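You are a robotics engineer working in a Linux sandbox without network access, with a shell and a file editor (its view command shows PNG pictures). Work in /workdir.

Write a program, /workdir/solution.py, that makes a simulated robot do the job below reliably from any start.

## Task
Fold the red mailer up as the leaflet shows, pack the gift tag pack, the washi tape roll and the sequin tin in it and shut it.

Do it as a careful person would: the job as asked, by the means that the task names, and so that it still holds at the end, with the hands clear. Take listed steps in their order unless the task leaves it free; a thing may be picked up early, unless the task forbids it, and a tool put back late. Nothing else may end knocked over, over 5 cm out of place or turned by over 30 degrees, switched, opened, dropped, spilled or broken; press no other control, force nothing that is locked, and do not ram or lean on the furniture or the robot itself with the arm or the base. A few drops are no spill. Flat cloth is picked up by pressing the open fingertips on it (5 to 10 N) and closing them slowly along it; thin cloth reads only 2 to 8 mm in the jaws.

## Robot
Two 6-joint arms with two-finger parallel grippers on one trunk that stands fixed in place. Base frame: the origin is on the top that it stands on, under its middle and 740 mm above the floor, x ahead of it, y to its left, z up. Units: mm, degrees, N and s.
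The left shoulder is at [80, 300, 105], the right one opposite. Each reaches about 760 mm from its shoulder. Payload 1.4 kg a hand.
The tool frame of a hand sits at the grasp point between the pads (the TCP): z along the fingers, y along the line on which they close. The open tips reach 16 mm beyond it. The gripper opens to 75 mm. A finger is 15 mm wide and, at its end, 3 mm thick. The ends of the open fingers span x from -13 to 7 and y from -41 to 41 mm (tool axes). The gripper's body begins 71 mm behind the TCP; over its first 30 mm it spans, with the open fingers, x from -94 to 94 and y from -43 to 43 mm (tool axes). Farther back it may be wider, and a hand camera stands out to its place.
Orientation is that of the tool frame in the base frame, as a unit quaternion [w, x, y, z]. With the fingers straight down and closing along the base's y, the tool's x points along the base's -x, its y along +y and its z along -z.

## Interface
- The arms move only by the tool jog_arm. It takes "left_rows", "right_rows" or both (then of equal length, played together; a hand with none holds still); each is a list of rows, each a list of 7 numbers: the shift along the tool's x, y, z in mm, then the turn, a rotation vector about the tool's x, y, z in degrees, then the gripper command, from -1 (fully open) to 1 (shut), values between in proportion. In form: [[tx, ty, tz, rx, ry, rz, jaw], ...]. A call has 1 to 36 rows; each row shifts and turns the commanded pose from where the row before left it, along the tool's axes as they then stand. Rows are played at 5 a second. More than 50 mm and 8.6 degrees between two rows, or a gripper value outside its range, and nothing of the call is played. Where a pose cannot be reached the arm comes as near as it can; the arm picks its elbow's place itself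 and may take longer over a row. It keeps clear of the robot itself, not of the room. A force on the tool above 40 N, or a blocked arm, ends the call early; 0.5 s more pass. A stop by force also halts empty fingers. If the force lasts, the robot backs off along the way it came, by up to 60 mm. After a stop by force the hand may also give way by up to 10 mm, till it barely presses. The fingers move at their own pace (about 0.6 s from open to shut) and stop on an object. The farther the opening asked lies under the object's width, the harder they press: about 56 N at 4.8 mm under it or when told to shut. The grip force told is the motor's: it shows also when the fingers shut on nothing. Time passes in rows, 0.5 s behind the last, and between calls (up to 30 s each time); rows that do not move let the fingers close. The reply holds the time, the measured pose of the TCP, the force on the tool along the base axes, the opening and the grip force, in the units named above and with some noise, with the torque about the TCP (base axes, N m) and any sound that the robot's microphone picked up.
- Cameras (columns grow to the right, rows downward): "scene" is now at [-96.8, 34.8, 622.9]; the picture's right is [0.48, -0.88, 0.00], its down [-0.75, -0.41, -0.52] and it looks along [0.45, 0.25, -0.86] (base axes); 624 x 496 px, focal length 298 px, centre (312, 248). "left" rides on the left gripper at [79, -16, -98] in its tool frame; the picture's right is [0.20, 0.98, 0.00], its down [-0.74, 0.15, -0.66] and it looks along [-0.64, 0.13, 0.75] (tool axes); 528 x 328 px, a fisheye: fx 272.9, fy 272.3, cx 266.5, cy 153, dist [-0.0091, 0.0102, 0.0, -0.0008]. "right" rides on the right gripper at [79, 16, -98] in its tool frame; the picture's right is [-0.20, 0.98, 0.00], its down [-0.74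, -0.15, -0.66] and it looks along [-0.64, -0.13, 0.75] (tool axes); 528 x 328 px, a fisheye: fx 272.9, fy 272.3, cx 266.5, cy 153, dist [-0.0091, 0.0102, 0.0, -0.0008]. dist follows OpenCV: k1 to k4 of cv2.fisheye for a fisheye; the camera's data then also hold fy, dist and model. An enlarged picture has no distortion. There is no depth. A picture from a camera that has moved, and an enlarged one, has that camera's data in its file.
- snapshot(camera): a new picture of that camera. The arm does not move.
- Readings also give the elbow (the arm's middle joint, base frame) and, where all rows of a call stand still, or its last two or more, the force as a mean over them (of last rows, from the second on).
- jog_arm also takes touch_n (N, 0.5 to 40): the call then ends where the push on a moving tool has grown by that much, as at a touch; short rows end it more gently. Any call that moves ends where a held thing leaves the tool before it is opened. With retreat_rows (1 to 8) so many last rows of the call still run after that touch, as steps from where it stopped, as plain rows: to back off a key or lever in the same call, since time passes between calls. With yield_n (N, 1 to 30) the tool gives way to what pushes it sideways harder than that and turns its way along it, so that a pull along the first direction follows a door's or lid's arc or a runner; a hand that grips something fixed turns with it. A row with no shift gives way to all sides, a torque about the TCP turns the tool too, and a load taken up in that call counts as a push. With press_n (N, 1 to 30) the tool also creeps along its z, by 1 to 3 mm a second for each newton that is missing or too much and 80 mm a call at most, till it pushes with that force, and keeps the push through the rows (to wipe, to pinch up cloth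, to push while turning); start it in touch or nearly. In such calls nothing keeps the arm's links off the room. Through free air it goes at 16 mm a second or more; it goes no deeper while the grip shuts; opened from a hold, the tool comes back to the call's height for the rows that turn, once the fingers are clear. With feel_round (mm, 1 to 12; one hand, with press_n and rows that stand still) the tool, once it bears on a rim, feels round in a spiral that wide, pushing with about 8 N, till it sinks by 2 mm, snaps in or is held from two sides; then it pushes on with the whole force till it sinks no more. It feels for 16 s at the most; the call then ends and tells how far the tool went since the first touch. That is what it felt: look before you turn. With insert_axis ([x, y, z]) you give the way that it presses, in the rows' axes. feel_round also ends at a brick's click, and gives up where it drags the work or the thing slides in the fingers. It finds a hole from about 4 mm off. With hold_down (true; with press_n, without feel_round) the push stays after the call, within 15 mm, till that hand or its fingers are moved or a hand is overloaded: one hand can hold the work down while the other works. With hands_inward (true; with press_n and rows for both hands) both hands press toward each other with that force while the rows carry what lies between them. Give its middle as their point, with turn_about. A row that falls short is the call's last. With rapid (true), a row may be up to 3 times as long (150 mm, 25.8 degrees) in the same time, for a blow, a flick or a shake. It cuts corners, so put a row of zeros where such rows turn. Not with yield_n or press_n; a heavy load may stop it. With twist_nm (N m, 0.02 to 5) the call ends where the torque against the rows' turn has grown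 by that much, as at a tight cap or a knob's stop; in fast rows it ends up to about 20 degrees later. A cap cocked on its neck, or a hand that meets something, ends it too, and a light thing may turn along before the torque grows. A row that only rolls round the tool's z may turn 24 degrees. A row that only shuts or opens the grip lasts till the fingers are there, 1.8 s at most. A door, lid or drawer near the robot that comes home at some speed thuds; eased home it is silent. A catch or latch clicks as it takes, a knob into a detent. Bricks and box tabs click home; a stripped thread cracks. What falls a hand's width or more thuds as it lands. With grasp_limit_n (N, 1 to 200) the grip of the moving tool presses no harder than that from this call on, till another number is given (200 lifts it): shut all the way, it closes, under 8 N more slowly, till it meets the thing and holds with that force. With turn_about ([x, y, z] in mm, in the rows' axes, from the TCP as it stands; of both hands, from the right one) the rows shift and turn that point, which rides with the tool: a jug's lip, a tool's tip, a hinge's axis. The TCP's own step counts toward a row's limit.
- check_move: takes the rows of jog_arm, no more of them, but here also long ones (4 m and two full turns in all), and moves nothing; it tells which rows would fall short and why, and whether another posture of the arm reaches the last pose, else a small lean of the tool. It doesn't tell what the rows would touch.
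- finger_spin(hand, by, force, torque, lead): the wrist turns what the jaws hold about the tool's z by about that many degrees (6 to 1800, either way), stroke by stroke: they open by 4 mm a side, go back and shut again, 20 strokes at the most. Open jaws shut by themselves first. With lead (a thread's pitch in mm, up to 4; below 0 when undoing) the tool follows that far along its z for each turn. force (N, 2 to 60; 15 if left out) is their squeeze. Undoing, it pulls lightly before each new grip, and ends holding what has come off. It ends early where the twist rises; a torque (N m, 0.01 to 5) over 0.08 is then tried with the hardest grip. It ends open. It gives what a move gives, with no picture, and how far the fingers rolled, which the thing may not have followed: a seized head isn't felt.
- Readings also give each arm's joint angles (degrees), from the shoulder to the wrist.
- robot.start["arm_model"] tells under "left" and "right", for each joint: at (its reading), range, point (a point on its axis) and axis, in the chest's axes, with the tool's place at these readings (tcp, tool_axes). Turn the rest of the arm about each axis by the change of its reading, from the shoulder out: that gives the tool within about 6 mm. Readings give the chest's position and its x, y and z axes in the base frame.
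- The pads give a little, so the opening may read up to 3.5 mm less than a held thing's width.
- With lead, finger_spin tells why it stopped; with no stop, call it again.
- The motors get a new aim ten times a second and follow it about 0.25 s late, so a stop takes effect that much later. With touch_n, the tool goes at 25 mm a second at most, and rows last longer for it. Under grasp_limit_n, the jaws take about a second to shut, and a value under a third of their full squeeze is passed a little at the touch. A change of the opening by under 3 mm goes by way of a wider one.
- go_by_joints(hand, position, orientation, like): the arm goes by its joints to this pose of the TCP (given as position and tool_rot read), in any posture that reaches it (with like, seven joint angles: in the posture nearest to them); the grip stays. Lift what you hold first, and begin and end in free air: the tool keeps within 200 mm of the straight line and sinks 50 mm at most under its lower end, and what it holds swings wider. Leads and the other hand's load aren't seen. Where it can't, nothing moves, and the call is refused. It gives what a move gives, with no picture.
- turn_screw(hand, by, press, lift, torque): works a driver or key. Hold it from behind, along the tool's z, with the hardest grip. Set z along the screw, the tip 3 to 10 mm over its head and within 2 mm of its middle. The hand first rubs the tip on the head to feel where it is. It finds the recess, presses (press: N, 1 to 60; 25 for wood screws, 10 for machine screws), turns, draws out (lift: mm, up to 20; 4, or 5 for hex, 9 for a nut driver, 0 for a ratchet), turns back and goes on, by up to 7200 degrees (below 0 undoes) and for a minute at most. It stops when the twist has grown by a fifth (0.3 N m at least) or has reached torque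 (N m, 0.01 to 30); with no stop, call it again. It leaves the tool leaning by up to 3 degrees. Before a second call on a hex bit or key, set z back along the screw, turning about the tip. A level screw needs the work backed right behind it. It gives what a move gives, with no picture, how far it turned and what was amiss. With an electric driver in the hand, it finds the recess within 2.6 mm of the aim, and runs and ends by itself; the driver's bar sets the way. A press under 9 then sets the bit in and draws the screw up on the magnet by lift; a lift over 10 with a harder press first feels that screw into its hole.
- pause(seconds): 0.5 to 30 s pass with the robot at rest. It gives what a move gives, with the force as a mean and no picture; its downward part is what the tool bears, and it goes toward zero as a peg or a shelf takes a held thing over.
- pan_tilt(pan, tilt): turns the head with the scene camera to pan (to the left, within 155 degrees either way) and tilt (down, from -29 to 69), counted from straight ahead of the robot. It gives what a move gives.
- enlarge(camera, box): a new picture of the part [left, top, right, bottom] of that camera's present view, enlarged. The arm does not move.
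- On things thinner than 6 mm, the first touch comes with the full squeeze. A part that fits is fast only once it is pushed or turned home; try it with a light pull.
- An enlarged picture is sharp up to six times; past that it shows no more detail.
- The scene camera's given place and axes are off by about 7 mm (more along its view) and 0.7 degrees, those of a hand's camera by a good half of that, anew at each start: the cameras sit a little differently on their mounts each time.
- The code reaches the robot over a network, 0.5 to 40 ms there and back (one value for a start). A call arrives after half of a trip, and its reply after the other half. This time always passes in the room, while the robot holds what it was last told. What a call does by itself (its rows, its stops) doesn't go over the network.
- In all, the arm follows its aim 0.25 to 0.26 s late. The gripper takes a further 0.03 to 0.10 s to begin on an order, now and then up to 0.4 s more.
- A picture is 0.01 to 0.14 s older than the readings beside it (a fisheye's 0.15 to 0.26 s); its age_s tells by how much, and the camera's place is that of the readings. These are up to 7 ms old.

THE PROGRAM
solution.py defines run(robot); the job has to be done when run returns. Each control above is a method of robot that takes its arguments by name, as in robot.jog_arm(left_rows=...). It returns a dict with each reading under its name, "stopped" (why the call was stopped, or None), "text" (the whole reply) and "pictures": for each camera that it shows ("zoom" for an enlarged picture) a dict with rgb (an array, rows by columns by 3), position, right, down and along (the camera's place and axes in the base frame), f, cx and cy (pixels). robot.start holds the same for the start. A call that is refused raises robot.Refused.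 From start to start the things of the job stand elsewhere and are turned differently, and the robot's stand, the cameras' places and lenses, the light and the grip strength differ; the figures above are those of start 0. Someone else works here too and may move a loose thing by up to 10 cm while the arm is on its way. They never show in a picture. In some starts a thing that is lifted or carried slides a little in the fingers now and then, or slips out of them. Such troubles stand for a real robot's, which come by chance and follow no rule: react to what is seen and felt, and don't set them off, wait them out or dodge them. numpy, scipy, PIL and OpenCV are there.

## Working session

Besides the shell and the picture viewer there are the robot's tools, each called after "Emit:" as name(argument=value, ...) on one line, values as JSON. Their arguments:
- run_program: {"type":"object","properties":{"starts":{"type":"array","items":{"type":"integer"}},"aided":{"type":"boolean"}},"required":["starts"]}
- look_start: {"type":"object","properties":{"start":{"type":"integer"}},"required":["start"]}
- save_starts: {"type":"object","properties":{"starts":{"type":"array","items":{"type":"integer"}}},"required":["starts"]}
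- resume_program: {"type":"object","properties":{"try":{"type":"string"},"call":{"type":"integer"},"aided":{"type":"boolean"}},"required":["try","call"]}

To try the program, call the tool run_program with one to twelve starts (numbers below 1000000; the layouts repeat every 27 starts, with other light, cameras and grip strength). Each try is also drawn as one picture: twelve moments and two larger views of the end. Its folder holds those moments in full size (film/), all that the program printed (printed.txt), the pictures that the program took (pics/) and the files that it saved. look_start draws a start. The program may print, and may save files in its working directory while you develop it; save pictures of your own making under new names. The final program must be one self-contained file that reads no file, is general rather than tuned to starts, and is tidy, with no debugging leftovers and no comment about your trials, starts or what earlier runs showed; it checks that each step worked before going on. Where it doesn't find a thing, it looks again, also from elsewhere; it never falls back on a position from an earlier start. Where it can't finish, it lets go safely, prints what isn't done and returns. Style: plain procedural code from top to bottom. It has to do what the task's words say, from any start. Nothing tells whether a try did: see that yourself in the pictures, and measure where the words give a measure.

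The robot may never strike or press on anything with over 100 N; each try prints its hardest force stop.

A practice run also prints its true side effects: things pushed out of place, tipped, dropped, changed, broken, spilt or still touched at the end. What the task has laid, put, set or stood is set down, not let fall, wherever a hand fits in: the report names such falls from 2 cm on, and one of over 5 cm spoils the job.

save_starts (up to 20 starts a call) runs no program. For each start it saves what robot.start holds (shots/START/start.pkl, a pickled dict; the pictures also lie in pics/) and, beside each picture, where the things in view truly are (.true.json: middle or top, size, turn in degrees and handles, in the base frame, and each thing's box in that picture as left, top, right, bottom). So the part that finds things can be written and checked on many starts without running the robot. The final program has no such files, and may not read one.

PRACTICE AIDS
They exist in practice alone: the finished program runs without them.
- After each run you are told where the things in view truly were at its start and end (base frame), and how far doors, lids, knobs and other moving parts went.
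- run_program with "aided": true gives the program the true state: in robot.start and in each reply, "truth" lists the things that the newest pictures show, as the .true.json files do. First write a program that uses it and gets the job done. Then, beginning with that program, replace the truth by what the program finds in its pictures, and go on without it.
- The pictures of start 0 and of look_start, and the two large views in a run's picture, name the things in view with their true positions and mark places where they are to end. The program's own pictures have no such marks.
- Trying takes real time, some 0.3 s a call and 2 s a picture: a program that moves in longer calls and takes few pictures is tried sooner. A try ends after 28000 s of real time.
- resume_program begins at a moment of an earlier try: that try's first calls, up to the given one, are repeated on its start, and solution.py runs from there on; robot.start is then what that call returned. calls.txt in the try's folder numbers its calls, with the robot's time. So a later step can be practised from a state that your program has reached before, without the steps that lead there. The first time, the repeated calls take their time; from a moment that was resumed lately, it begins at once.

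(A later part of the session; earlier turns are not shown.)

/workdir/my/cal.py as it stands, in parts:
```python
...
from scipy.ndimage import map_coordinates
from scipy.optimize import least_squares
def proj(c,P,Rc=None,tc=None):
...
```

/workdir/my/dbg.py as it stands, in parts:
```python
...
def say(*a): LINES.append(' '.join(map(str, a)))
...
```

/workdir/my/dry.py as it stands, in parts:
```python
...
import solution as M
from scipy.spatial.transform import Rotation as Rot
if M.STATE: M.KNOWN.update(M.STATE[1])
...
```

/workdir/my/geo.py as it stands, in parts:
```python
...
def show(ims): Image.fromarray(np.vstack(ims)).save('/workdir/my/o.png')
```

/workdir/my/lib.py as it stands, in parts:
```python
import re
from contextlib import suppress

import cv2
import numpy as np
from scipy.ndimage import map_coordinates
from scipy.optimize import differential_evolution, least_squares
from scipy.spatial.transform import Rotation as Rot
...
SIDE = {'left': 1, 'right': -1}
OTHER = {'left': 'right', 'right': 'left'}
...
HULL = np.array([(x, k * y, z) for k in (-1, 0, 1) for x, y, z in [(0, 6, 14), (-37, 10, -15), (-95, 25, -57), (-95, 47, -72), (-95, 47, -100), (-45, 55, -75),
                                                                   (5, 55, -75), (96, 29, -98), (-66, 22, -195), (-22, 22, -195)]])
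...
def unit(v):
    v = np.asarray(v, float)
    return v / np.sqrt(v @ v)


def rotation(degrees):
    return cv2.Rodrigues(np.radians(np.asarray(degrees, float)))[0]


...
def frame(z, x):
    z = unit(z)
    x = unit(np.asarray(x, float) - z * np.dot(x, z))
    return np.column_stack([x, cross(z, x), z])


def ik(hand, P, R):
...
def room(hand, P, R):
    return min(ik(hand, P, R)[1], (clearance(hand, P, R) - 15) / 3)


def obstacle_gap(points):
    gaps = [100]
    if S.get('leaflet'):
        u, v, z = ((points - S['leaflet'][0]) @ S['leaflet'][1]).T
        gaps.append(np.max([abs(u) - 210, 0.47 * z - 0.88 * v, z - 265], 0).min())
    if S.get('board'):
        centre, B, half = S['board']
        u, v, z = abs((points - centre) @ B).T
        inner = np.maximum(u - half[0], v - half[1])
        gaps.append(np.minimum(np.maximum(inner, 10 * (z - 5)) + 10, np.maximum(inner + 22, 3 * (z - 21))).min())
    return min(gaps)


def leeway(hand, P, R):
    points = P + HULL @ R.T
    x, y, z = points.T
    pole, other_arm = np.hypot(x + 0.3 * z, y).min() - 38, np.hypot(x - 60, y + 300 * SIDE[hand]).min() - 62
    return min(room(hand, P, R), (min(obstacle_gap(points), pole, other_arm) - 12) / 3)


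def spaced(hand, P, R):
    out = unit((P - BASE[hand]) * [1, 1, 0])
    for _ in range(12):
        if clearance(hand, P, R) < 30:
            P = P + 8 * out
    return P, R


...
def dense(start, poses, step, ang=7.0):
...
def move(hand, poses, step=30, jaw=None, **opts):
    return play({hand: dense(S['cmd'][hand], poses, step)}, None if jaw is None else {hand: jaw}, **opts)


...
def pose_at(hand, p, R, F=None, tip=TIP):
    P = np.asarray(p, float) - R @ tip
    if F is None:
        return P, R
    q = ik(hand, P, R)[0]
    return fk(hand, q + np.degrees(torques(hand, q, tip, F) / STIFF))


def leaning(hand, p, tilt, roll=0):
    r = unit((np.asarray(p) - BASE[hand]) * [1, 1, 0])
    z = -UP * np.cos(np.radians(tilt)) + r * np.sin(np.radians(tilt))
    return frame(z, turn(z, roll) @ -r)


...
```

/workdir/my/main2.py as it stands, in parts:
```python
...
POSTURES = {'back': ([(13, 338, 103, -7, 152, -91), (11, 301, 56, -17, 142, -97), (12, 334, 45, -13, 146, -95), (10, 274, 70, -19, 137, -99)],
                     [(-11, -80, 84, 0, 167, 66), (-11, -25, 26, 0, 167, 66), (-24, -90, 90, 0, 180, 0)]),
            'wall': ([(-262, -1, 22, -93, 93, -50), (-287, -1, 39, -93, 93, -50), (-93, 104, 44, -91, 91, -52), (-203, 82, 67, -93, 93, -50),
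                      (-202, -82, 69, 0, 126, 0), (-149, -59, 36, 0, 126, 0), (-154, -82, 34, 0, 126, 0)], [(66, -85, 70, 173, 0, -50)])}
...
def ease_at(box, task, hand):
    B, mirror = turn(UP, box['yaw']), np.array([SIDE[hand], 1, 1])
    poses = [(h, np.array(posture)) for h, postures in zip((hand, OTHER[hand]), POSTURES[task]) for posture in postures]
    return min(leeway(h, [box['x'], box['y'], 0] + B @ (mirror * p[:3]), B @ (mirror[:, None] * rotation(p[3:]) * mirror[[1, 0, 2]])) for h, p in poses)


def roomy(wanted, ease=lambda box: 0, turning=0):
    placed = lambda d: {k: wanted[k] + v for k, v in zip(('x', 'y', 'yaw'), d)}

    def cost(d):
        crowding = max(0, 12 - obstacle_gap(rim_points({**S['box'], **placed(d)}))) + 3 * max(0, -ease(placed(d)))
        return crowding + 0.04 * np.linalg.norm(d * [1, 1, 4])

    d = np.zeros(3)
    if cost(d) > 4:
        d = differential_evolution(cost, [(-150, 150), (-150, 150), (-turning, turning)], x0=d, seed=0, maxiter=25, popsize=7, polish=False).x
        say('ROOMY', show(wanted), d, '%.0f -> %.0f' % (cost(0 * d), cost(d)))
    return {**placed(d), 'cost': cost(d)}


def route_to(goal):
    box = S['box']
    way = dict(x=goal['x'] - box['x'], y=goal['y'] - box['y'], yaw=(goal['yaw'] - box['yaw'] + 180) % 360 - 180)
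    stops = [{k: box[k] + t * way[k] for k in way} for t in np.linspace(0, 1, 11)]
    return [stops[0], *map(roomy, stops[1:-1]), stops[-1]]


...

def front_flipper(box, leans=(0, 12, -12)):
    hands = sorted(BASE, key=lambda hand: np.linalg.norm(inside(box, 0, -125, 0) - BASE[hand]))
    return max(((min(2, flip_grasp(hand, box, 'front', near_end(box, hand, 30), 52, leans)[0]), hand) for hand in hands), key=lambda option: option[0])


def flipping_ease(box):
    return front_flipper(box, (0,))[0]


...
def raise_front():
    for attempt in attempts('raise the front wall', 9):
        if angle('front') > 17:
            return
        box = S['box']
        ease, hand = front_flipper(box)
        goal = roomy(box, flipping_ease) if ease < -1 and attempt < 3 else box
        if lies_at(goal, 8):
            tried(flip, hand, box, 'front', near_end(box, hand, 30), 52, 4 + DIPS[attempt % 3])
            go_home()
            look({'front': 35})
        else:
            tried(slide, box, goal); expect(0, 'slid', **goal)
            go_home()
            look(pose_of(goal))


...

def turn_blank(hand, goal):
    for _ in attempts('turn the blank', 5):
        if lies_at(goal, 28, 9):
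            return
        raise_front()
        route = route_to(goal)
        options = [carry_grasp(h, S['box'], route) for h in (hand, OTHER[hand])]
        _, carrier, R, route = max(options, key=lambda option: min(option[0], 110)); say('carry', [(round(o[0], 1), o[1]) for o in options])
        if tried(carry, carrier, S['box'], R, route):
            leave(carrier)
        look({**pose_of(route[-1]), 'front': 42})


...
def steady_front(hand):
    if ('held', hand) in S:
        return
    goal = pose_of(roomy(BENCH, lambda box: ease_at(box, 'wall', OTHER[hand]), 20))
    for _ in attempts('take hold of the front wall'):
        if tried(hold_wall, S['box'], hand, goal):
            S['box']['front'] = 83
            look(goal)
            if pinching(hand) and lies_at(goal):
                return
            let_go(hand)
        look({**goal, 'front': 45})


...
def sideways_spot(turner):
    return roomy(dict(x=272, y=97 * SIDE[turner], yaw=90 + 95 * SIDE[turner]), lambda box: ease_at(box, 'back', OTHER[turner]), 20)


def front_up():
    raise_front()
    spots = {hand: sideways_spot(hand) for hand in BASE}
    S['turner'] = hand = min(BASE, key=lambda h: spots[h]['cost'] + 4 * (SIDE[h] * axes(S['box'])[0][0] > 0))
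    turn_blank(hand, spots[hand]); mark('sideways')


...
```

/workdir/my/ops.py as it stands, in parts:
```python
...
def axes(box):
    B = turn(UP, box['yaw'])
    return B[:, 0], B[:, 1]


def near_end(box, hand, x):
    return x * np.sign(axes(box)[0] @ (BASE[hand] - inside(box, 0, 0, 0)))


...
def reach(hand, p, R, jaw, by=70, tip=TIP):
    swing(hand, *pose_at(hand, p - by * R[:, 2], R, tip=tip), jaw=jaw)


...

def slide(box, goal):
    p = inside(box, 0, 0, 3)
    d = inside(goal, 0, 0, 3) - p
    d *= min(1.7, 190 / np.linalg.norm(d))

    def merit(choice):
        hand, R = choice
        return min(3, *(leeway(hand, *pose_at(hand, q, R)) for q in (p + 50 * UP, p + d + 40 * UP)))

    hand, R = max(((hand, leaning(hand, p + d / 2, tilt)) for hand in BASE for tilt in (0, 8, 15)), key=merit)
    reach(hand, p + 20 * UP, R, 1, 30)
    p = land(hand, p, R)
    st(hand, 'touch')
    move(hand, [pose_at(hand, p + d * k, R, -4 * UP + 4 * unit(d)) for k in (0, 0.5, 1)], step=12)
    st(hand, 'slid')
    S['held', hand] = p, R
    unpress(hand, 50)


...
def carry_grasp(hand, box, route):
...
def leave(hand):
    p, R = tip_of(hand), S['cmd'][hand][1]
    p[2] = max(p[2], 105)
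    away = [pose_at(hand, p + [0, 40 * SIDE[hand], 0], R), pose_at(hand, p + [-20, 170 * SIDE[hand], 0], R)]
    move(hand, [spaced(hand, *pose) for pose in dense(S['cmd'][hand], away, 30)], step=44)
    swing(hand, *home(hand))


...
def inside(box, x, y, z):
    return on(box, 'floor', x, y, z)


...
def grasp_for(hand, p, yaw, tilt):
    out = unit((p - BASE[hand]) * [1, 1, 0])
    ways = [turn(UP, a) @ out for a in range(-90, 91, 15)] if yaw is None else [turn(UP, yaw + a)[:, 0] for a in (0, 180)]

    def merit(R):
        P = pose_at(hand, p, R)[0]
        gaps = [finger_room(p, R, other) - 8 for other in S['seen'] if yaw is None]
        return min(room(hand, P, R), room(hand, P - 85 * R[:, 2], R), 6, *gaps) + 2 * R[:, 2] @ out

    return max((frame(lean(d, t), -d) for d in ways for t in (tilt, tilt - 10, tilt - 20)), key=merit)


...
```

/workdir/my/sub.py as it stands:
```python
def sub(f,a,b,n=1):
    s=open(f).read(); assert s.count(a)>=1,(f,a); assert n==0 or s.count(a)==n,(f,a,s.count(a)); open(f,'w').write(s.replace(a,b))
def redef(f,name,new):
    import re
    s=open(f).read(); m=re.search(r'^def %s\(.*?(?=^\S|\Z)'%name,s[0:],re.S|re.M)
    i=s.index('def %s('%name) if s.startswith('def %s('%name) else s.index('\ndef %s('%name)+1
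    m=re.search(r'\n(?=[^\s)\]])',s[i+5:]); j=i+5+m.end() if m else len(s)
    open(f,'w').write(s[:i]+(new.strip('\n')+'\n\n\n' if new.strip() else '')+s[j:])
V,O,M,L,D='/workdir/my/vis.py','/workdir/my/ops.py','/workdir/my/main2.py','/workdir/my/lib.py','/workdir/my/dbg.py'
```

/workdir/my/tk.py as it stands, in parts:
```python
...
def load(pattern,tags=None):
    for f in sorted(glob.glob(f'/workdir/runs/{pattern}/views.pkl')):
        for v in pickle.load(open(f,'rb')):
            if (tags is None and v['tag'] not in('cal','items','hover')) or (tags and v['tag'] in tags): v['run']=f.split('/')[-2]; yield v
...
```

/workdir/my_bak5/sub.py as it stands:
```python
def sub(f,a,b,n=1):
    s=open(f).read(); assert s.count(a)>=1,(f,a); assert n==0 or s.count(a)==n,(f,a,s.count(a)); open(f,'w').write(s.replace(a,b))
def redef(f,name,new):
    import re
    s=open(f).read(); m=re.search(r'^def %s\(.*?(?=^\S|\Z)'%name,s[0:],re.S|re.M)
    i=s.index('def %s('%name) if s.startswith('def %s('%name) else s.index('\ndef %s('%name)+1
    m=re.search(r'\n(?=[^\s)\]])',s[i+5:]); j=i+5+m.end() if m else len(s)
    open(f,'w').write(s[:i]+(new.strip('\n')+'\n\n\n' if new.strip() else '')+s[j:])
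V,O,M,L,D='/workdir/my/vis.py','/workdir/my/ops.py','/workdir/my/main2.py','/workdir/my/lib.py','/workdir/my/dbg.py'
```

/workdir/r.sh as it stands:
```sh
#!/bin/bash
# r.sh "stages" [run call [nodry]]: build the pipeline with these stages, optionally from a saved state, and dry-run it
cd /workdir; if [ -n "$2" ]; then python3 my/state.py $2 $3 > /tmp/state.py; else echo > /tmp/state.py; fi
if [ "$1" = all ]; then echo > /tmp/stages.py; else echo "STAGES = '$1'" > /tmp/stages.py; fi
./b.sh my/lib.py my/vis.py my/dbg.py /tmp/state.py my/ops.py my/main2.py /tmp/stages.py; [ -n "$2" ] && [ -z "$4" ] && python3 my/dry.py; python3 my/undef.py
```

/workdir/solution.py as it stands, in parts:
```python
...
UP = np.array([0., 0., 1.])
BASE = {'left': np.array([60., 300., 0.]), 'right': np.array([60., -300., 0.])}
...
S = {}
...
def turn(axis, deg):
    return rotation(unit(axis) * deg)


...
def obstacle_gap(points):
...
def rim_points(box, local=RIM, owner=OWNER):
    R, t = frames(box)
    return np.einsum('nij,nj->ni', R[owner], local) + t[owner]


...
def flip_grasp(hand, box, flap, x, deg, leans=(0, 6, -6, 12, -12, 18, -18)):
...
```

```bash
cd /workdir; cat > my/ob.py <<'E'
import sys,json; sys.path.insert(0,'/workdir')
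from solution import *
def things(s):
    t=json.load(open(f'/workdir/shots/{s}/pics/000_scene.true.json')); t=t if isinstance(t,list) else t['things']
    return {x['name']:x for x in t}
def setobs(s):
    T=things(s); l,b=T['mailer leaflet'],T['small kit board']; B=turn(UP,l['yaw'])
    S['leaflet']=(np.array([*l['centre'][:2],0])-96.5*B[:,1],B); S['board']=(np.array([*b['centre'][:2],0]),turn(UP,b['yaw']),[60,140])
    m=T['red mailer']; S['box']=dict(x=m['centre'][0],y=m['centre'][1],yaw=m['yaw']%360)
E
cat > /tmp/a.py <<'E'
exec(open('/workdir/my/ob.py').read())
for s,yaws,ys in [(7,(274,),range(60,200,30)),(8,(283,273),range(30,200,30)),(12,(330,),range(-200,-20,30))]:
  setobs(s)
  for yaw in yaws:
    for y in ys:
        x=max(x for x in range(0,260,4) if obstacle_gap(rim_points(dict(x=x,y=y,yaw=yaw)))>8 or x==0)
        box=dict(x=x,y=y,yaw=yaw)
        print(s,box,[[round(flip_grasp(h,box,'front',u,52)[0]) for u in (-70,-35,0,35,70)] for h in BASE])
E
python3 /tmp/a.py
```

```text
7 {'x': 140, 'y': 60, 'yaw': 274} [[-3, -6, -7, -8, -4], [-2, 1, -2, -9, -8]]
7 {'x': 144, 'y': 90, 'yaw': 274} [[-2, -3, -5, -5, -6], [0, -1, 3, -3, -6]]
7 {'x': 148, 'y': 120, 'yaw': 274} [[-4, -1, -2, -4, -5], [-9, 1, 1, 3, -3]]
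7 {'x': 152, 'y': 150, 'yaw': 274} [[-8, -2, 1, -1, -2], [-19, -7, 3, 4, 3]]
7 {'x': 160, 'y': 180, 'yaw': 274} [[-16, -10, -2, 1, 1], [-44, -20, -5, 4, 4]]
8 {'x': 128, 'y': 30, 'yaw': 283} [[-9, -9, -8, -2, 0], [-2, -9, -10, -10, -10]]
8 {'x': 136, 'y': 60, 'yaw': 283} [[-7, -6, -8, -4, 1], [1, -5, -9, -8, -7]]
8 {'x': 144, 'y': 90, 'yaw': 283} [[-3, -3, -2, -4, -2], [2, 3, -4, -5, -5]]
8 {'x': 152, 'y': 120, 'yaw': 283} [[-4, 0, 2, 1, 0], [-14, 3, 4, -1, 0]]
8 {'x': 160, 'y': 150, 'yaw': 283} [[-8, -2, 4, 4, 4], [-38, -17, -1, 4, 3]]
8 {'x': 168, 'y': 180, 'yaw': 283} [[-11, -5, 1, 4, 4], [-47, -41, -20, -5, 0]]
8 {'x': 120, 'y': 30, 'yaw': 273} [[-7, -9, -9, -8, -2], [-4, -1, -8, -10, -10]]
8 {'x': 128, 'y': 60, 'yaw': 273} [[-4, -8, -9, -9, -6], [-6, -1, -1, -9, -9]]
8 {'x': 136, 'y': 90, 'yaw': 273} [[-3, -3, -7, -7, -8], [-2, -3, 1, -3, -9]]
8 {'x': 144, 'y': 120, 'yaw': 273} [[-4, -2, -2, -5, -5], [-9, 0, 0, 3, -3]]
8 {'x': 152, 'y': 150, 'yaw': 273} [[-9, -2, 0, -2, -3], [-18, -7, 2, 3, 4]]
8 {'x': 160, 'y': 180, 'yaw': 273} [[-17, -10, -2, 0, 0], [-42, -18, -5, 4, 4]]
12 {'x': 160, 'y': -200, 'yaw': 330} [[-18, -26, -36, -48, -62], [-20, -26, -17, -9, -3]]
12 {'x': 156, 'y': -170, 'yaw': 330} [[-14, -12, -22, -25, -37], [-12, -17, -17, -8, -1]]
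12 {'x': 136, 'y': -140, 'yaw': 330} [[-8, -6, -11, -17, -15], [-8, -9, -14, -13, -4]]
12 {'x': 116, 'y': -110, 'yaw': 330} [[-5, -3, -3, -8, -11], [-7, -6, -5, -11, -8]]
12 {'x': 116, 'y': -80, 'yaw': 330} [[-6, -3, 0, 2, -2], [-4, -2, -4, -4, -4]]
12 {'x': 88, 'y': -50, 'yaw': 330} [[-4, -3, -2, 2, 1], [-10, 0, -4, -5, -5]]
```

```bash
cd /workdir; cat > /tmp/a.py <<'E'
exec(open('/workdir/my/ob.py').read())
for s,b0 in [(7,(150,140,274)),(8,(156,145,283)),(8,(150,145,273))]:
  setobs(s); S['box']=box=dict(zip(('x','y','yaw'),b0),front=40)
  for turner,c in [('left',(202,97,190)),('left',(215,120,188)),('left',(222,150,183)),('left',(241,222,173)),('right',(264,-105,352)),('right',(177,-80,348)),('right',(195,-70,345)),('right',(205,-50,345))]:
    g=dict(zip(('x','y','yaw'),c)); route=route_to(g); out=[]
    for h in BASE:
        e=[]
        for stop in route:
            ex,ey=axes(stop)
            e.append(round(max(min(leeway(h,*pose_at(h,inside(stop,near_end(stop,h,24),y,z),turn(ey,a)@frame(-UP,q*ex))) for y,z in [(-64,45),(-90,75)]) for a in (0,10,-10,20,-20) for q in (1,-1))))
        out.append(e)
    print(s,c,'gap %.0f ease %.1f'%(obstacle_gap(rim_points({**box,**g})),ease_at(g,'back',OTHER[turner])),*out)
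E
python3 /tmp/a.py
```

```text
7 (202, 97, 190) gap 27 ease -0.0 [2, 0, -1, -3, -2, 0, 1, 5, 5, 10, 13] [13, 9, 3, 0, -1, -2, 1, 4, 5, 5, 3]
7 (215, 120, 188) gap 18 ease -1.6 [2, -1, -2, -4, -3, -4, -3, 1, 5, 9, 12] [13, 8, 3, -1, -3, -6, -2, 0, 0, -2, -3]
7 (222, 150, 183) gap 15 ease -6.4 [2, -1, -4, -6, -7, -7, -1, -1, 2, 7, 11] [13, 7, 0, -1, -8, -9, -5, -5, -7, -18, -38]
7 (241, 222, 173) gap 12 ease -0.1 [2, -3, -7, -12, -15, -12, -8, -3, 4, 4, 7] [13, 5, -1, -11, -17, -16, -15, -29, -59, -90, -122]
7 (264, -105, 352) gap 12 ease 8.3 [2, 8, 10, 10, 15, 13, 13, 18, 23, 12, 5] [13, 11, 11, 14, 18, 27, 22, 20, 21, 23, 24]
7 (177, -80, 348) gap 27 ease -1.2 [2, 7, 10, 9, 11, 8, 6, 6, 8, 11, 8] [13, 11, 11, 12, 11, 17, 25, 21, 18, 14, 12]
7 (195, -70, 345) gap 18 ease -3.3 [2, 7, 10, 11, 11, 10, 6, 9, 9, 13, 13] [13, 10, 11, 14, 14, 18, 26, 21, 19, 18, 16]
7 (205, -50, 345) gap 5 ease -7.4 [2, 7, 11, 13, 11, 13, 8, 10, 11, 15, 15] [13, 11, 11, 15, 16, 19, 27, 22, 20, 19, 20]
8 (202, 97, 190) gap 23 ease -0.0 [4, 1, -2, -3, -4, -3, -3, 0, 4, 10, 13] [14, 11, 5, 2, -2, -3, -5, 1, 5, 5, 3]
8 (215, 120, 188) gap 15 ease -1.6 [4, 0, -3, -4, -6, -8, -7, -2, 4, 8, 12] [14, 11, 5, 0, -1, -8, -9, -4, 1, -1, -3]
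8 (222, 150, 183) gap 14 ease -6.4 [4, -1, -4, -6, -9, -12, -11, -7, 2, 7, 11] [14, 11, 2, 0, -6, -14, -11, -7, -6, -16, -38]
8 (241, 222, 173) gap 13 ease -0.1 [4, -3, -7, -12, -18, -17, -14, -4, 3, 4, 7] [14, 10, 1, -9, -19, -19, -19, -24, -55, -88, -122]
8 (264, -105, 352) gap -11 ease 8.3 [4, 10, 15, 17, 17, 13, 12, 11, 13, 11, 5] [14, 15, 17, 21, 25, 25, 20, 19, 16, 12, 24]
8 (177, -80, 348) gap 9 ease -1.2 [4, 10, 13, 11, 11, 8, 6, 7, 8, 11, 8] [14, 14, 14, 14, 14, 20, 24, 20, 19, 14, 12]
8 (195, -70, 345) gap -0 ease -3.3 [4, 9, 14, 12, 13, 9, 6, 10, 9, 12, 13] [14, 14, 15, 16, 16, 21, 25, 21, 19, 16, 16]
8 (205, -50, 345) gap -14 ease -7.4 [4, 9, 14, 13, 14, 12, 8, 11, 12, 9, 15] [14, 15, 16, 18, 18, 22, 25, 21, 20, 19, 20]
8 (202, 97, 190) gap 23 ease -0.0 [0, -2, -3, -4, -4, -4, -3, 3, 4, 10, 13] [12, 5, 2, -2, -1, -5, -5, 3, 5, 5, 3]
8 (215, 120, 188) gap 15 ease -1.6 [0, -3, -4, -6, -6, -8, -6, 0, 5, 9, 12] [12, 5, 0, 0, -5, -10, -7, -3, 0, -2, -3]
8 (222, 150, 183) gap 14 ease -6.4 [0, -3, -5, -7, -10, -12, -7, -3, 2, 7, 11] [12, 4, 1, -4, -11, -14, -9, -7, -8, -19, -38]
8 (241, 222, 173) gap 13 ease -0.1 [0, -5, -8, -15, -19, -15, -11, -3, 4, 4, 7] [12, 3, -3, -14, -21, -14, -18, -31, -60, -91, -122]
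8 (264, -105, 352) gap -11 ease 8.3 [0, 6, 10, 12, 15, 11, 14, 11, 13, 11, 5] [12, 10, 11, 15, 19, 27, 22, 20, 18, 12, 24]
8 (177, -80, 348) gap 9 ease -1.2 [0, 6, 11, 10, 11, 9, 6, 6, 8, 11, 8] [12, 10, 11, 12, 11, 16, 24, 21, 19, 14, 12]
8 (195, -70, 345) gap -0 ease -3.3 [0, 6, 10, 12, 11, 11, 6, 9, 9, 13, 13] [12, 11, 10, 13, 14, 18, 26, 22, 19, 17, 16]
8 (205, -50, 345) gap -14 ease -7.4 [0, 6, 10, 13, 12, 14, 8, 9, 12, 9, 15] [12, 11, 11, 15, 16, 19, 26, 22, 20, 19, 20]
```

```bash
cd /workdir; cat > /tmp/ed.py <<'E'
exec(open('/workdir/my/sub.py').read())
sub(L,"from contextlib import suppress\n","from contextlib import suppress\nfrom itertools import takewhile\n")
sub(O,"""    move(hand, [spaced(hand, *pose) for pose in dense(S['cmd'][hand], away, 30)], step=44)
""","""    first, *rest = [spaced(hand, *pose) for pose in dense(S['cmd'][hand], away, 30)]
    move(hand, [first, *takewhile(lambda pose: ik(hand, *pose)[1] > -3, rest)], step=44)
""")
redef(M,'front_flipper','''def front_flipper(box, leans=(0, 12, -12)):
    hands = sorted(BASE, key=lambda hand: np.linalg.norm(inside(box, 0, -125, 0) - BASE[hand]))
    options = [(hand, near_end(box, hand, x)) for hand in hands for x in (30, -15)]
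    return max(((min(2, flip_grasp(hand, box, 'front', x, 52, leans)[0]), hand, x) for hand, x in options), key=lambda option: option[0])
''')
sub(M,"return front_flipper(box, (0,))[0]","return min(front_flipper(box, (0,))[0] - 2, (box['x'] - 110) / 5)")
sub(M,"ease, hand = front_flipper(box)","ease, hand, x = front_flipper(box)")
sub(M,"'front', near_end(box, hand, 30), 52, 4","'front', x, 52, 4")
sub(M,"lambda box: ease_at(box, 'back', OTHER[turner]), 20)","lambda box: ease_at(box, 'back', OTHER[turner]) - 2, 20)")
sub(M,"crowding = max(0, 12 - obstacle_gap","crowding = 0.7 * max(0, 12 - obstacle_gap")
sub(M,"""    S['turner'] = hand = min(BASE, key=lambda h: spots[h]['cost'] + 4 * (SIDE[h] * axes(S['box'])[0][0] > 0))
""","""    stops = {hand: len(best_carry(hand, spots[hand])[3]) for hand in BASE}; say('carry', stops)
    S['turner'] = hand = min(BASE, key=lambda h: spots[h]['cost'] - 3 * stops[h] + 10 * (SIDE[h] * axes(S['box'])[0][0] > 0))
""")
sub(M,"""        route = route_to(goal)
        options = [carry_grasp(h, S['box'], route) for h in (hand, OTHER[hand])]
        _, carrier, R, route = max(options, key=lambda option: min(option[0], 110)); say('carry', [(round(o[0], 1), o[1]) for o in options])
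""","""        _, carrier, R, route = best_carry(hand, goal); say('carry', carrier, round(_, 1), show(route[-1]))
""")
sub(M,"def turn_blank(","""def best_carry(hand, goal):
    route = route_to(goal)
    return max((carry_grasp(h, S['box'], route) for h in (hand, OTHER[hand])), key=lambda option: min(option[0], 110))


def turn_blank(""")
sub(M,"[(-150, 150), (-150, 150), (-turning","[(-120, 120), (-170, 170), (-turning")
E
python3 /tmp/ed.py; ./r.sh all; export OMP_NUM_THREADS=1; time (python3 my/dry.py 7 > /tmp/o1 2>&1 & python3 my/dry.py 8  > /tmp/o2 2>&1; wait); f() { grep -vE "fing.1 z=|ROOMY .* (0|1)$" $1 | sed 's/np.float64//g' | cut -c1-120; }; f /tmp/o1; echo; f /tmp/o2
```

```text
ROOMY (135,10,274)  [-9.6 88.5  0. ] 43 -> 8
ROOMY (127,131,274)  [ -1.6 -32.5   0. ] 25 -> 5
flip ease right 0.6113106597711442 [ 0.  0. -1.]
!! line land:917<flip:946<tried:1598 self r.cam-pole 4
!! line land:919<flip:946<tried:1598 self r.cam-pole 3
!! line flip:947<tried:1598<raise_front:1747 self r.cam-pole -1
ROOMY (272,97,185)  [-28.6 142.5 -11.7] 39 -> 6
carry {'left': 3, 'right': 9}
carry right 92.1 (237,-66,337) 
UNREACH right 2 3 (array([  37.2,  -27.3,  126.3,   80.9,    0. , -119.9]), (-1.924483876039531))
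carry right 116.0 (265,-107,-7) 
flip ease left 3.9483084351910853 [ 0.1 -0.  -1. ]
carry right 116.0 (287,-28,-48) 
carry right 116.0 (280,0,270) 
!! line swing:277<reach:889<fold_ear:1057 left clearance 15
ROOMY (275,0,270)  [-10.1 112.3  -1.9] 27 -> 5
!! line roll_side:1116<build_side:1838<tried:1598 self l.body-r.body 7
UNREACH left 6 7 (array([ 19.5, -21.3, 124.5,  90.5, -29.2, 114.8]), (-2.5322732481228485))
UNREACH left 0 22 (array([ 18.6, -21. , 123.9,  89.5, -27.9, 109.5]), (-1.498932436121578))
!! ['play', 'swing', 'reach', 'hold_wall'] right sweeps ('wing', 1) 9 row 9
!! ['play', 'swing', 'place', 'fetch'] right sweeps ('wing', 1) 11 row 4
done
calls 377 rows 2446

ROOMY (137,10,283)  [ 15.9 121.    0. ] 30 -> 5
ROOMY (137,10,283)  [ 15.9 121.    0. ] 30 -> 5
flip ease left 2.790221883173196 [ 0.  -0.1 -1. ]
ROOMY (272,97,185)  [-26.8 136.  -11.7] 42 -> 6
ROOMY (272,-97,-5)  [-77.5   9.8  -6.4] 31 -> 10
carry {'left': 3, 'right': 11}
carry right 112.0 (195,-87,349) 
UNREACH right 0 1 (array([  47.4,  -28.9,  129.6,   79.3,    0. , -121.1]), (-3.1433272627347293))
flip ease left 4.0087725196383 [ 0.  0. -1.]
ROOMY (285,-55,-48)  [-41.9  68.1   0. ] 33 -> 3
carry right 116.0 (243,13,-48) 
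carry right 116.0 (271,23,270) 
!! line swing:277<reach:889<fold_ear:1057 left clearance 16
!! line fold_ear:1058<tried:1598<turn_in_ear:1832 left clearance 18
ROOMY (275,0,270)  [ -3.8 118.8 -16.1] 45 -> 5
!! line swing:277<reach:889<roll_side:1102 right clearance 17
!! line roll_side:1116<build_side:1838<tried:1598 self l.body-r.body 7
!! line lock_side:1169<build_side:1840<tried:1598 self l.body-r.m5 7
!! line grip:265<lock_side:1170<build_side:1840 self l.body-r.m5 3
!! line grip:265<lock_side:1175<build_side:1840 self l.body-r.m5 3
UNREACH left 4 5 (array([  5.9, -17.7, 122.2,  89.5, -29.1, 115.3]), (-1.5326437289286048))
UNREACH left 0 23 (array([  5.7, -17.5, 121.7,  88.6, -27.8, 110.3]), (-0.6049858655455438))
!! ['play', 'swing', 'reach', 'hold_wall'] right sweeps ('wing', 1) -1 row 7
!! ['play', 'swing', 'reach', 'hold_wall'] right sweeps tuck 6 row 11
!! ['play', 'swing', 'reach', 'hover'] right sweeps ('wing', 1) 5 row 15
!! ['play', 'swing', 'place', 'fetch'] right sweeps ('wing', 1) -1 row 0
done
calls 365 rows 2403
real	0m36.757s
user	1m12.627s
sys	0m0.188s
```

```bash
cd /workdir; cat > /tmp/ed.py <<'E'
exec(open('/workdir/my/sub.py').read())
sub(L,"import differential_evolution, least_squares","import least_squares")
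sub(L,"from itertools import takewhile","from itertools import product, takewhile")
sub(L,"3 * (z - 21))","3 * (z - 15))")
redef(M,'roomy','''def roomy(wanted, ease=lambda box: 0, turns=0):
    placed = lambda d: {k: wanted[k] + v for k, v in zip(('x', 'y', 'yaw'), d)}
    least, best = np.inf, np.zeros(3)
    for step, counts in [(20, (6, 8, turns)), (6, (2, 2, min(turns, 2)))]:
        offsets = best + step * np.array([*product(*(range(-n, n + 1) for n in counts))]) / [1, 1, 4]
        for detour, d in sorted(((0.04 * np.linalg.norm(d * [1, 1, 4]), d) for d in offsets), key=lambda pair: pair[0]):
            cost = detour + (0.7 * max(0, 12 - obstacle_gap(rim_points({**S['box'], **placed(d)}))) if detour < least else 0)
            cost += 3 * max(0, -ease(placed(d))) if cost < least else 0
            if cost < least:
                least, best = cost, d
            if cost < 4 and not detour:
                return {**placed(d), 'cost': cost}
    say('ROOMY', show(wanted), best, '%.0f' % least)
    return {**placed(best), 'cost': least}
''')
sub(M,"OTHER[hand]), 20))","OTHER[hand]), 4))")
sub(M,"OTHER[turner]) - 2, 20)","OTHER[turner]) - 2, 3)")
E
python3 /tmp/ed.py; ./r.sh all; export OMP_NUM_THREADS=1; time (python3 my/dry.py 7 > /tmp/o1 2>&1 & python3 my/dry.py 8  > /tmp/o2 2>&1; wait); f() { grep -vE "fing.1 z=|ROOMY .* (0|1)$" $1 | sed 's/np.float64//g' | cut -c1-120; }; f /tmp/o1; echo; f /tmp/o2
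```

```text
ROOMY (135,10,274)  [-6. 46.  0.] 8
!! line land:919<slide:907<tried:1598 left clearance 18
!! line slide:909<tried:1598<centre_blank:1715 left clearance 17
ROOMY (135,10,274)  [-6. 46.  0.] 8
flip ease right 0.08324666915807445 [ 0.  0. -1.]
!! line land:917<flip:946<tried:1598 self r.cam-pole 4
!! line land:919<flip:946<tried:1598 self r.cam-pole 2
!! line flip:947<tried:1598<raise_front:1749 self r.cam-pole -1
ROOMY (272,97,185)  [-54.   0.   2.] 2
carry {'left': 2, 'right': 3}
carry left 29.9 (144,29,290) 
carry right 83.1 (234,-69,333) 
UNREACH right 1 2 (array([  33.6,  -18.9,  120.4,   83.5,    8.7, -120.1]), (-2.0700367546936462))
carry right 116.0 (272,-111,-8) 
flip ease left 3.9477525657414017 [ 0.1 -0.  -1. ]
carry right 116.0 (285,-27,-48) 
carry right 116.0 (280,0,270) 
!! line swing:277<reach:889<fold_ear:1057 left clearance 15
ROOMY (275,0,270)  [ -6.  114.   -3.5] 5
!! line roll_side:1116<build_side:1840<tried:1598 self l.body-r.body 7
UNREACH left 5 6 (array([ 11.7, -24.9, 126.4,  88.8, -30.5, 107.7]), (-0.7560747042001452))
!! ['play', 'swing', 'reach', 'hold_wall'] right sweeps ('wing', 1) 7 row 9
!! ['play', 'swing', 'place', 'fetch'] right sweeps ('wing', 1) 11 row 4
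done
calls 389 rows 2527

ROOMY (137,10,283)  [ 14. 128.   0.] 5
ROOMY (137,10,283)  [ 14. 128.   0.] 5
flip ease left 2.368345029358565 [ 0.  0. -1.]
ROOMY (272,97,185)  [-54.  12.   5.] 2
ROOMY (272,-97,-5)  [-54.    6.   -6.5] 10
ROOMY (178,126,246)  [-40.   0.   0.] 2
ROOMY (184,124,236)  [-40.  14.   0.] 2
ROOMY (191,121,227)  [-40.   8.   0.] 2
ROOMY (211,-68,342)  [-40.   8.   0.] 2
carry {'left': 4, 'right': 10}
ROOMY (211,-68,342)  [-40.   8.   0.] 2
carry right 106.0 (171,-60,342) 
UNREACH right 3 4 (array([  41.2,  -29.5,  127.5,   82.1,    0. , -120.8]), (-2.790315352076405))
ROOMY (209,-85,-13)  [-40.   8.   0.] 2
ROOMY (213,-88,-12)  [-40.  28.   0.] 2
carry right 116.0 (218,-91,-12) 
flip ease left 4.007881567466029 [ 0.  0. -1.]
ROOMY (285,-55,-48)  [-68.  60.   0.] 4
ROOMY (218,-81,-15)  [-48.   8.   0.] 2
ROOMY (218,-72,-19)  [-48.   8.   0.] 2
ROOMY (218,-62,-22)  [-48.   8.   0.] 2
carry right 115.9 (217,5,-48) 
carry right 116.0 (272,26,270) 
!! line swing:277<reach:889<fold_ear:1057 left clearance 16
!! line fold_ear:1058<tried:1598<turn_in_ear:1834 left clearance 18
ROOMY (275,0,270)  [ -6. 120. -12.] 5
!! line swing:277<reach:889<roll_side:1102 right clearance 16
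!! line roll_side:1116<build_side:1840<tried:1598 self l.body-r.body 7
!! line lock_side:1169<build_side:1842<tried:1598 self l.body-r.m5 6
!! line grip:265<lock_side:1170<build_side:1842 self l.body-r.m5 6
!! line grip:265<lock_side:1175<build_side:1842 self l.body-r.m5 6
UNREACH left 4 5 (array([  5.8, -20.6, 123.9,  88.4, -30. , 110.7]), (-0.39352546734313876))
!! ['play', 'swing', 'reach', 'hold_wall'] right sweeps ('wing', 1) 11 row 7
!! ['play', 'swing', 'reach', 'hold_wall'] right sweeps tuck 9 row 11
!! ['play', 'swing', 'reach', 'hover'] right sweeps ('wing', 1) 5 row 15
!! ['play', 'swing', 'place', 'fetch'] right sweeps ('wing', 1) -1 row 0
done
calls 377 rows 2465
real	0m31.772s
user	1m2.017s
sys	0m0.211s
```

```bash
cd /workdir; cat > /tmp/a.py <<'E'
exec(open('/workdir/my/ob.py').read())
def detail(box,task,hand):
    B, mirror = turn(UP, box['yaw']), np.array([SIDE[hand], 1, 1])
    poses = [(h, np.array(posture)) for h, postures in zip((hand, OTHER[hand]), POSTURES[task]) for posture in postures]
    for h,p in poses:
        P,R=[box['x'], box['y'], 0] + B @ (mirror * p[:3]), B @ (mirror[:, None] * rotation(p[3:]) * mirror[[1, 0, 2]])
        pts=P+HULL@R.T; g=[obstacle_gap(q[None]) for q in pts]; j=np.argmin(g)
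        print(h,p,'leeway %.1f room %.1f gap %.0f'%(leeway(h,P,R),room(h,P,R),g[j]),HULL[j],pts[j].round())
setobs(7); detail(dict(x=275,y=30,yaw=270),'wall','right')
for y in range(110,200,20): 
    for x in (140,150): b=dict(x=x,y=y,yaw=274); print(b,round(obstacle_gap(rim_points(b))),front_flipper(b,(0,)),front_flipper(b))
setobs(8); b=dict(x=218,y=-91,yaw=-12); detail(b,'back','left'); print(obstacle_gap(rim_points(b)))
E
python3 /tmp/a.py | sed 's/np.float64//g'
```

```text
right [-262   -1   22  -93   93  -50] leeway -1.7 room 10.3 gap 7 [  5 -55 -75] [ 269. -325.   17.]
right [-287   -1   39  -93   93  -50] leeway 7.3 room 9.8 gap 34 [ 0 -6 14] [ 274. -249.   26.]
right [-93 104  44 -91  91 -52] leeway 8.1 room 31.4 gap 36 [-95  25 -57] [ 474. -100.   95.]
right [-203   82   67  -93   93  -50] leeway 29.3 room 31.1 gap 100 [ 0 -6 14] [ 357. -165.   54.]
right [-202  -82   69    0  126    0] leeway 4.5 room 4.5 gap 100 [ 0 -6 14] [ 199. -161.   61.]
right [-149  -59   36    0  126    0] leeway -3.1 room 16.6 gap 3 [ 96 -29 -98] [ 245. -255.   16.]
right [-154  -82   34    0  126    0] leeway -5.1 room 8.8 gap -3 [ 96 -29 -98] [ 222. -260.   14.]
left [ 66 -85  70 173   0 -50] leeway 12.7 room 12.7 gap 100 [ 0 -6 14] [184.  89.  58.]
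{'x': 140, 'y': 110, 'yaw': 274} 16 ((-2.395935094804992), 'left', (-30.0)) ((-1.0907315379034976), 'right', (30.0))
{'x': 150, 'y': 110, 'yaw': 274} 8 ((-0.3554584509531219), 'left', (-30.0)) ((1.5349047976540655), 'right', (-15.0))
{'x': 140, 'y': 130, 'yaw': 274} 19 ((-5.351312529206673), 'left', (-30.0)) ((1.586999166483604), 'right', (30.0))
{'x': 150, 'y': 130, 'yaw': 274} 10 ((-4.025496366715488), 'left', (15.0)) (2, 'right', (30.0))
{'x': 140, 'y': 150, 'yaw': 274} 22 ((-3.0893960977388177), 'left', (15.0)) ((-0.5959063107106183), 'right', (30.0))
{'x': 150, 'y': 150, 'yaw': 274} 13 ((-0.7378196246868037), 'left', (15.0)) (2, 'right', (30.0))
{'x': 140, 'y': 170, 'yaw': 274} 25 ((-4.020096339508483), 'left', (15.0)) ((-0.18474510644739914), 'right', (30.0))
{'x': 150, 'y': 170, 'yaw': 274} 16 ((-3.942258772642189), 'left', (15.0)) (2, 'right', (30.0))
{'x': 140, 'y': 190, 'yaw': 274} 27 ((-8.150782770747607), 'left', (15.0)) ((-1.9914553469792997), 'right', (30.0))
{'x': 150, 'y': 190, 'yaw': 274} 19 ((-8.660834535147824), 'left', (15.0)) ((-1.6308650620340102), 'right', (30.0))
left [ 13 338 103  -7 152 -91] leeway 2.4 room 2.4 gap 100 [ 0 -6 14] [299. 222. 102.]
left [ 11 301  56 -17 142 -97] leeway 12.6 room 12.6 gap 100 [ 0 -6 14] [292. 186.  56.]
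left [ 12 334  45 -13 146 -95] leeway 15.4 room 15.4 gap 100 [ 0 -6 14] [299. 218.  45.]
left [ 10 274  70 -19 137 -99] leeway 11.9 room 11.9 gap 100 [ 0 -6 14] [286. 160.  71.]
right [-11 -80  84   0 167  66] leeway 8.1 room 8.1 gap 100 [ 0 -6 14] [ 192. -162.   70.]
right [-11 -25  26   0 167  66] leeway 17.3 room 17.3 gap 84 [  5 -55 -75] [ 178. -201.   43.]
right [-24 -90  90   0 180   0] leeway 16.7 room 16.7 gap 100 [ 0 -6 14] [ 175. -180.   76.]
-14.266310756036283
```

```bash
cd /workdir; cat > /tmp/ed.py <<'E'
exec(open('/workdir/my/sub.py').read())
s=open(L).read(); a=s.index("HULL ="); b=s.index("S = {}")
s=s[:a]+"""GRIPPER = [(x, k * y, z) for k in (-1, 0, 1) for x, y, z in [(0, 6, 14), (-37, 10, -15), (-95, 25, -57), (-95, 45, -72), (-95, 45, -100),
                                                            (-45, 48, -75), (5, 48, -75), (-66, 22, -195), (-22, 22, -195)]]
HULL = {hand: np.array(GRIPPER + [(x, -m * y, -98) for x in (62, 96) for y in (0, 32)]) for hand, m in SIDE.items()}
"""+s[b:]
open(L,'w').write(s)
sub(L,"P + HULL @ R.T","P + HULL[hand] @ R.T")
sub(M,"def front_flipper(box, leans=(0, 12, -12)):","def front_flipper(box):")
sub(M,"x, 52, leans)[0])","x, 52, (0, 12, -12))[0])")
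sub(M,"front_flipper(box, (0,))[0]","front_flipper(box)[0]")
E
python3 /tmp/ed.py; ./r.sh all; export OMP_NUM_THREADS=1; time (python3 my/dry.py 7 > /tmp/o1 2>&1 & python3 my/dry.py 8  > /tmp/o2 2>&1; wait); f() { grep -vE "fing.1 z=|ROOMY .* (0|1|2)$" $1 | sed 's/np.float64//g' | cut -c1-120; }; f /tmp/o1; echo; f /tmp/o2
```

```text
ROOMY (135,10,274)  [ 14. 166.   0.] 7
!! line slide:910<tried:1599<centre_blank:1716 self l.cam-r.m5 6
!! line unpress:396<slide:913<tried:1599 self l.cam-r.m5 -14
!! line go_home:1608<centre_blank:1717<survey:1977 self l.cam-r.body 4
ROOMY (135,10,274)  [ 14. 166.   0.] 7
flip ease right 2.315471418230778 [-0.   0.2 -1. ]
carry {'left': 3, 'right': 9}
carry right 90.0 (239,-54,336) 
!! line pinch_front:982<carry:1013<tried:1599 self l.base-r.body 7
!! line pinch_front:984<carry:1013<tried:1599 self l.base-r.body 7
!! line grip:266<pinch_front:986<carry:1013 self l.base-r.body 6
!! line pinch_front:988<carry:1013<tried:1599 self l.base-r.body 6
carry right 116.0 (272,-111,-8) 
flip ease left 3.9477525657414017 [ 0.1 -0.  -1. ]
carry right 116.0 (285,-27,-48) 
carry right 116.0 (280,0,270) 
!! line swing:278<reach:890<fold_ear:1058 left clearance 15
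!! line swing:278<reach:890<fold_ear:1058 right clearance 18
!! line roll_side:1117<build_side:1841<tried:1599 self l.body-r.body 7
!! ['play', 'swing', 'reach', 'hold_wall'] right sweeps ('wing', 1) 10 row 13
!! ['play', 'swing', 'reach', 'hold_wall'] right sweeps ('top', 1) 12 row 20
!! ['play', 'swing', 'place', 'fetch'] right sweeps ('wing', 1) 11 row 4
done
calls 377 rows 2442

ROOMY (137,10,283)  [ 14. 128.   0.] 5
ROOMY (137,10,283)  [ 14. 128.   0.] 5
flip ease left 3.2045354530262835 [-0.   0.1 -1. ]
ROOMY (272,-97,-5)  [-54.    6.   -6.5] 10
carry {'left': 4, 'right': 10}
carry right 106.0 (171,-60,342) 
UNREACH right 3 4 (array([  41.2,  -29.5,  127.5,   82.1,    0. , -120.8]), (-2.790315352076405))
carry right 116.0 (218,-91,-12) 
flip ease left 4.007881567466029 [ 0.  0. -1.]
ROOMY (285,-55,-48)  [-68.  60.   0.] 4
carry right 115.9 (217,5,-48) 
carry right 116.0 (272,26,270) 
!! line swing:278<reach:890<fold_ear:1058 left clearance 16
!! line fold_ear:1059<tried:1599<turn_in_ear:1835 left clearance 18
!! line roll_side:1117<build_side:1841<tried:1599 self l.body-r.body 7
!! ['play', 'swing', 'reach', 'hold_wall'] right sweeps ('top', 1) 11 row 20
!! ['play', 'swing', 'reach', 'hover'] right sweeps ('wing', 1) 5 row 15
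!! ['play', 'swing', 'place', 'fetch'] right sweeps ('wing', 1) -1 row 0
done
calls 377 rows 2447
real	0m33.102s
user	1m3.766s
sys	0m0.177s
```

```bash
cd /workdir; cat > /tmp/ed.py <<'E'
exec(open('/workdir/my/sub.py').read())
sub(L,"from scipy.spatial.transform","from scipy.spatial.distance import cdist\nfrom scipy.spatial.transform")
s=open(O).read(); a=s.index("def slide("); b=s.index("    reach(hand, p + 20 * UP, R, 1, 30)")
s=s[:a]+'''def slide(box, goal):
    d = inside(goal, 0, 0, 0) - inside(box, 0, 0, 0)
    d *= min(1.7, 190 / np.linalg.norm(d))

    def merit(choice):
        hand, p, R = choice
        return min(3, *(leeway(hand, *pose_at(hand, q, R)) for q in (p + 50 * UP, p + d + 40 * UP)))

    spots = [(hand, inside(box, 0, y, 3)) for hand in nearest_first(inside(box, 0, 0, 0)) for y in (0, 95)]
    hand, p, R = max(((hand, p, leaning(hand, p + d / 2, tilt)) for hand, p in spots for tilt in (0, 8, 15)), key=merit)
'''+s[b:]
open(O,'w').write(s)
sub(O,"def near_end(","""def nearest_first(p):
    return sorted(BASE, key=lambda hand: np.linalg.norm(p - BASE[hand]))


def near_end(""")
sub(M,"""    hands = sorted(BASE, key=lambda hand: np.linalg.norm(inside(box, 0, -125, 0) - BASE[hand]))
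    options = [(hand, near_end(box, hand, x)) for hand in hands for x in (30, -15)]
""","""    options = [(hand, near_end(box, hand, x)) for hand in nearest_first(inside(box, 0, -125, 0)) for x in (30, -15)]
""")
sub(O,"""        return min(room(hand, P, R), room(hand, P - 85 * R[:, 2], R), 6, *gaps) + 2 * R[:, 2] @ out
""","""        for Q in (P, P - 85 * R[:, 2]):
            gaps += [room(hand, Q, R), (cdist(Q + HULL[hand] @ R.T, mailer).min() - 25) / 3]
        return min(6, *gaps) + 2 * R[:, 2] @ out
""")
sub(O,"""    out = unit((p - BASE[hand]) * [1, 1, 0])
    ways =""","""    out, mailer = unit((p - BASE[hand]) * [1, 1, 0]), rim_points(S['box'])
    ways =""")
E
python3 /tmp/ed.py; ./r.sh all; export OMP_NUM_THREADS=1; time (python3 my/dry.py 7 > /tmp/o1 2>&1 & python3 my/dry.py 8  > /tmp/o2 2>&1; wait); f() { grep -vE "fing.1 z=|ROOMY .* (0|1|2)$" $1 | sed 's/np.float64//g' | cut -c1-120; }; grep -E "ROOMY .275" /tmp/o1 /tmp/o2; f /tmp/o1 | grep -E '!!|done|DONE'; echo; f /tmp/o2 | grep -E '!!|done|DONE'; for s in 0 14 22 23; do python3 my/dry.py $s "survey front_up back_up" > /tmp/o1 2>&1; echo "-- $s"; f /tmp/o1; done
```

```text
/tmp/o1:ROOMY (275,0,270)  [-8.  28.  -1.5] 1
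/tmp/o2:ROOMY (275,0,270)  [-6.  20.  -3.5] 1
/tmp/o2:ROOMY (275,0,270)  [-8. 28.  0.] 1
!! line pinch_front:987<carry:1018<tried:1606 self l.base-r.body 7
!! line pinch_front:989<carry:1018<tried:1606 self l.base-r.body 7
!! line grip:267<pinch_front:991<carry:1018 self l.base-r.body 6
!! line pinch_front:993<carry:1018<tried:1606 self l.base-r.body 6
!! line swing:279<reach:895<fold_ear:1063 left clearance 15
!! line swing:279<reach:895<fold_ear:1063 right clearance 18
!! line roll_side:1122<build_side:1847<tried:1606 self l.body-r.body 7
!! ['play', 'swing', 'reach', 'hold_wall'] right sweeps ('wing', 1) 10 row 13
!! ['play', 'swing', 'reach', 'hold_wall'] right sweeps ('top', 1) 12 row 20
!! ['play', 'swing', 'place', 'fetch'] right sweeps ('wing', 1) 11 row 4
done

!! line swing:279<reach:895<fold_ear:1063 left clearance 16
!! line fold_ear:1064<tried:1606<turn_in_ear:1841 left clearance 18
!! line roll_side:1122<build_side:1847<tried:1606 self l.body-r.body 7
!! ['play', 'swing', 'reach', 'hold_wall'] right sweeps ('top', 1) 11 row 20
!! ['play', 'swing', 'place', 'fetch'] right sweeps ('wing', 1) 11 row 5
done
-- 0
flip ease left 4.022787876264021 [ 0.  0. -1.]
carry {'left': 11, 'right': 11}
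carry left 116.0 (272,97,185) 
flip ease right 3.94886980040187 [ 0.1  0.  -1. ]
carry left 116.0 (285,55,228) 
carry left 116.0 (280,0,270) 
done
calls 118 rows 844
-- 14
flip ease left 4.022946917834199 [ 0.  0. -1.]
carry {'left': 11, 'right': 11}
carry left 116.0 (272,97,185) 
flip ease right 3.94886980040187 [ 0.1  0.  -1. ]
carry left 116.0 (285,55,228) 
carry left 116.0 (280,0,270) 
done
calls 118 rows 825
-- 22
flip ease left 4.021579903266682 [ 0.  0. -1.]
carry {'left': 11, 'right': 11}
carry left 116.0 (272,97,185) 
flip ease right 3.94886980040187 [ 0.1  0.  -1. ]
carry left 116.0 (285,55,228) 
carry left 116.0 (280,0,270) 
done
calls 118 rows 844
-- 23
flip ease right 4.015557607052301 [ 0.  0. -1.]
carry {'left': 11, 'right': 11}
carry right 116.0 (272,-97,-5) 
flip ease left 3.94886980040187 [ 0.1 -0.  -1. ]
carry right 116.0 (285,-55,-48) 
carry right 116.0 (280,0,270) 
done
calls 118 rows 827
real	0m33.501s
user	1m5.130s
sys	0m0.211s
```

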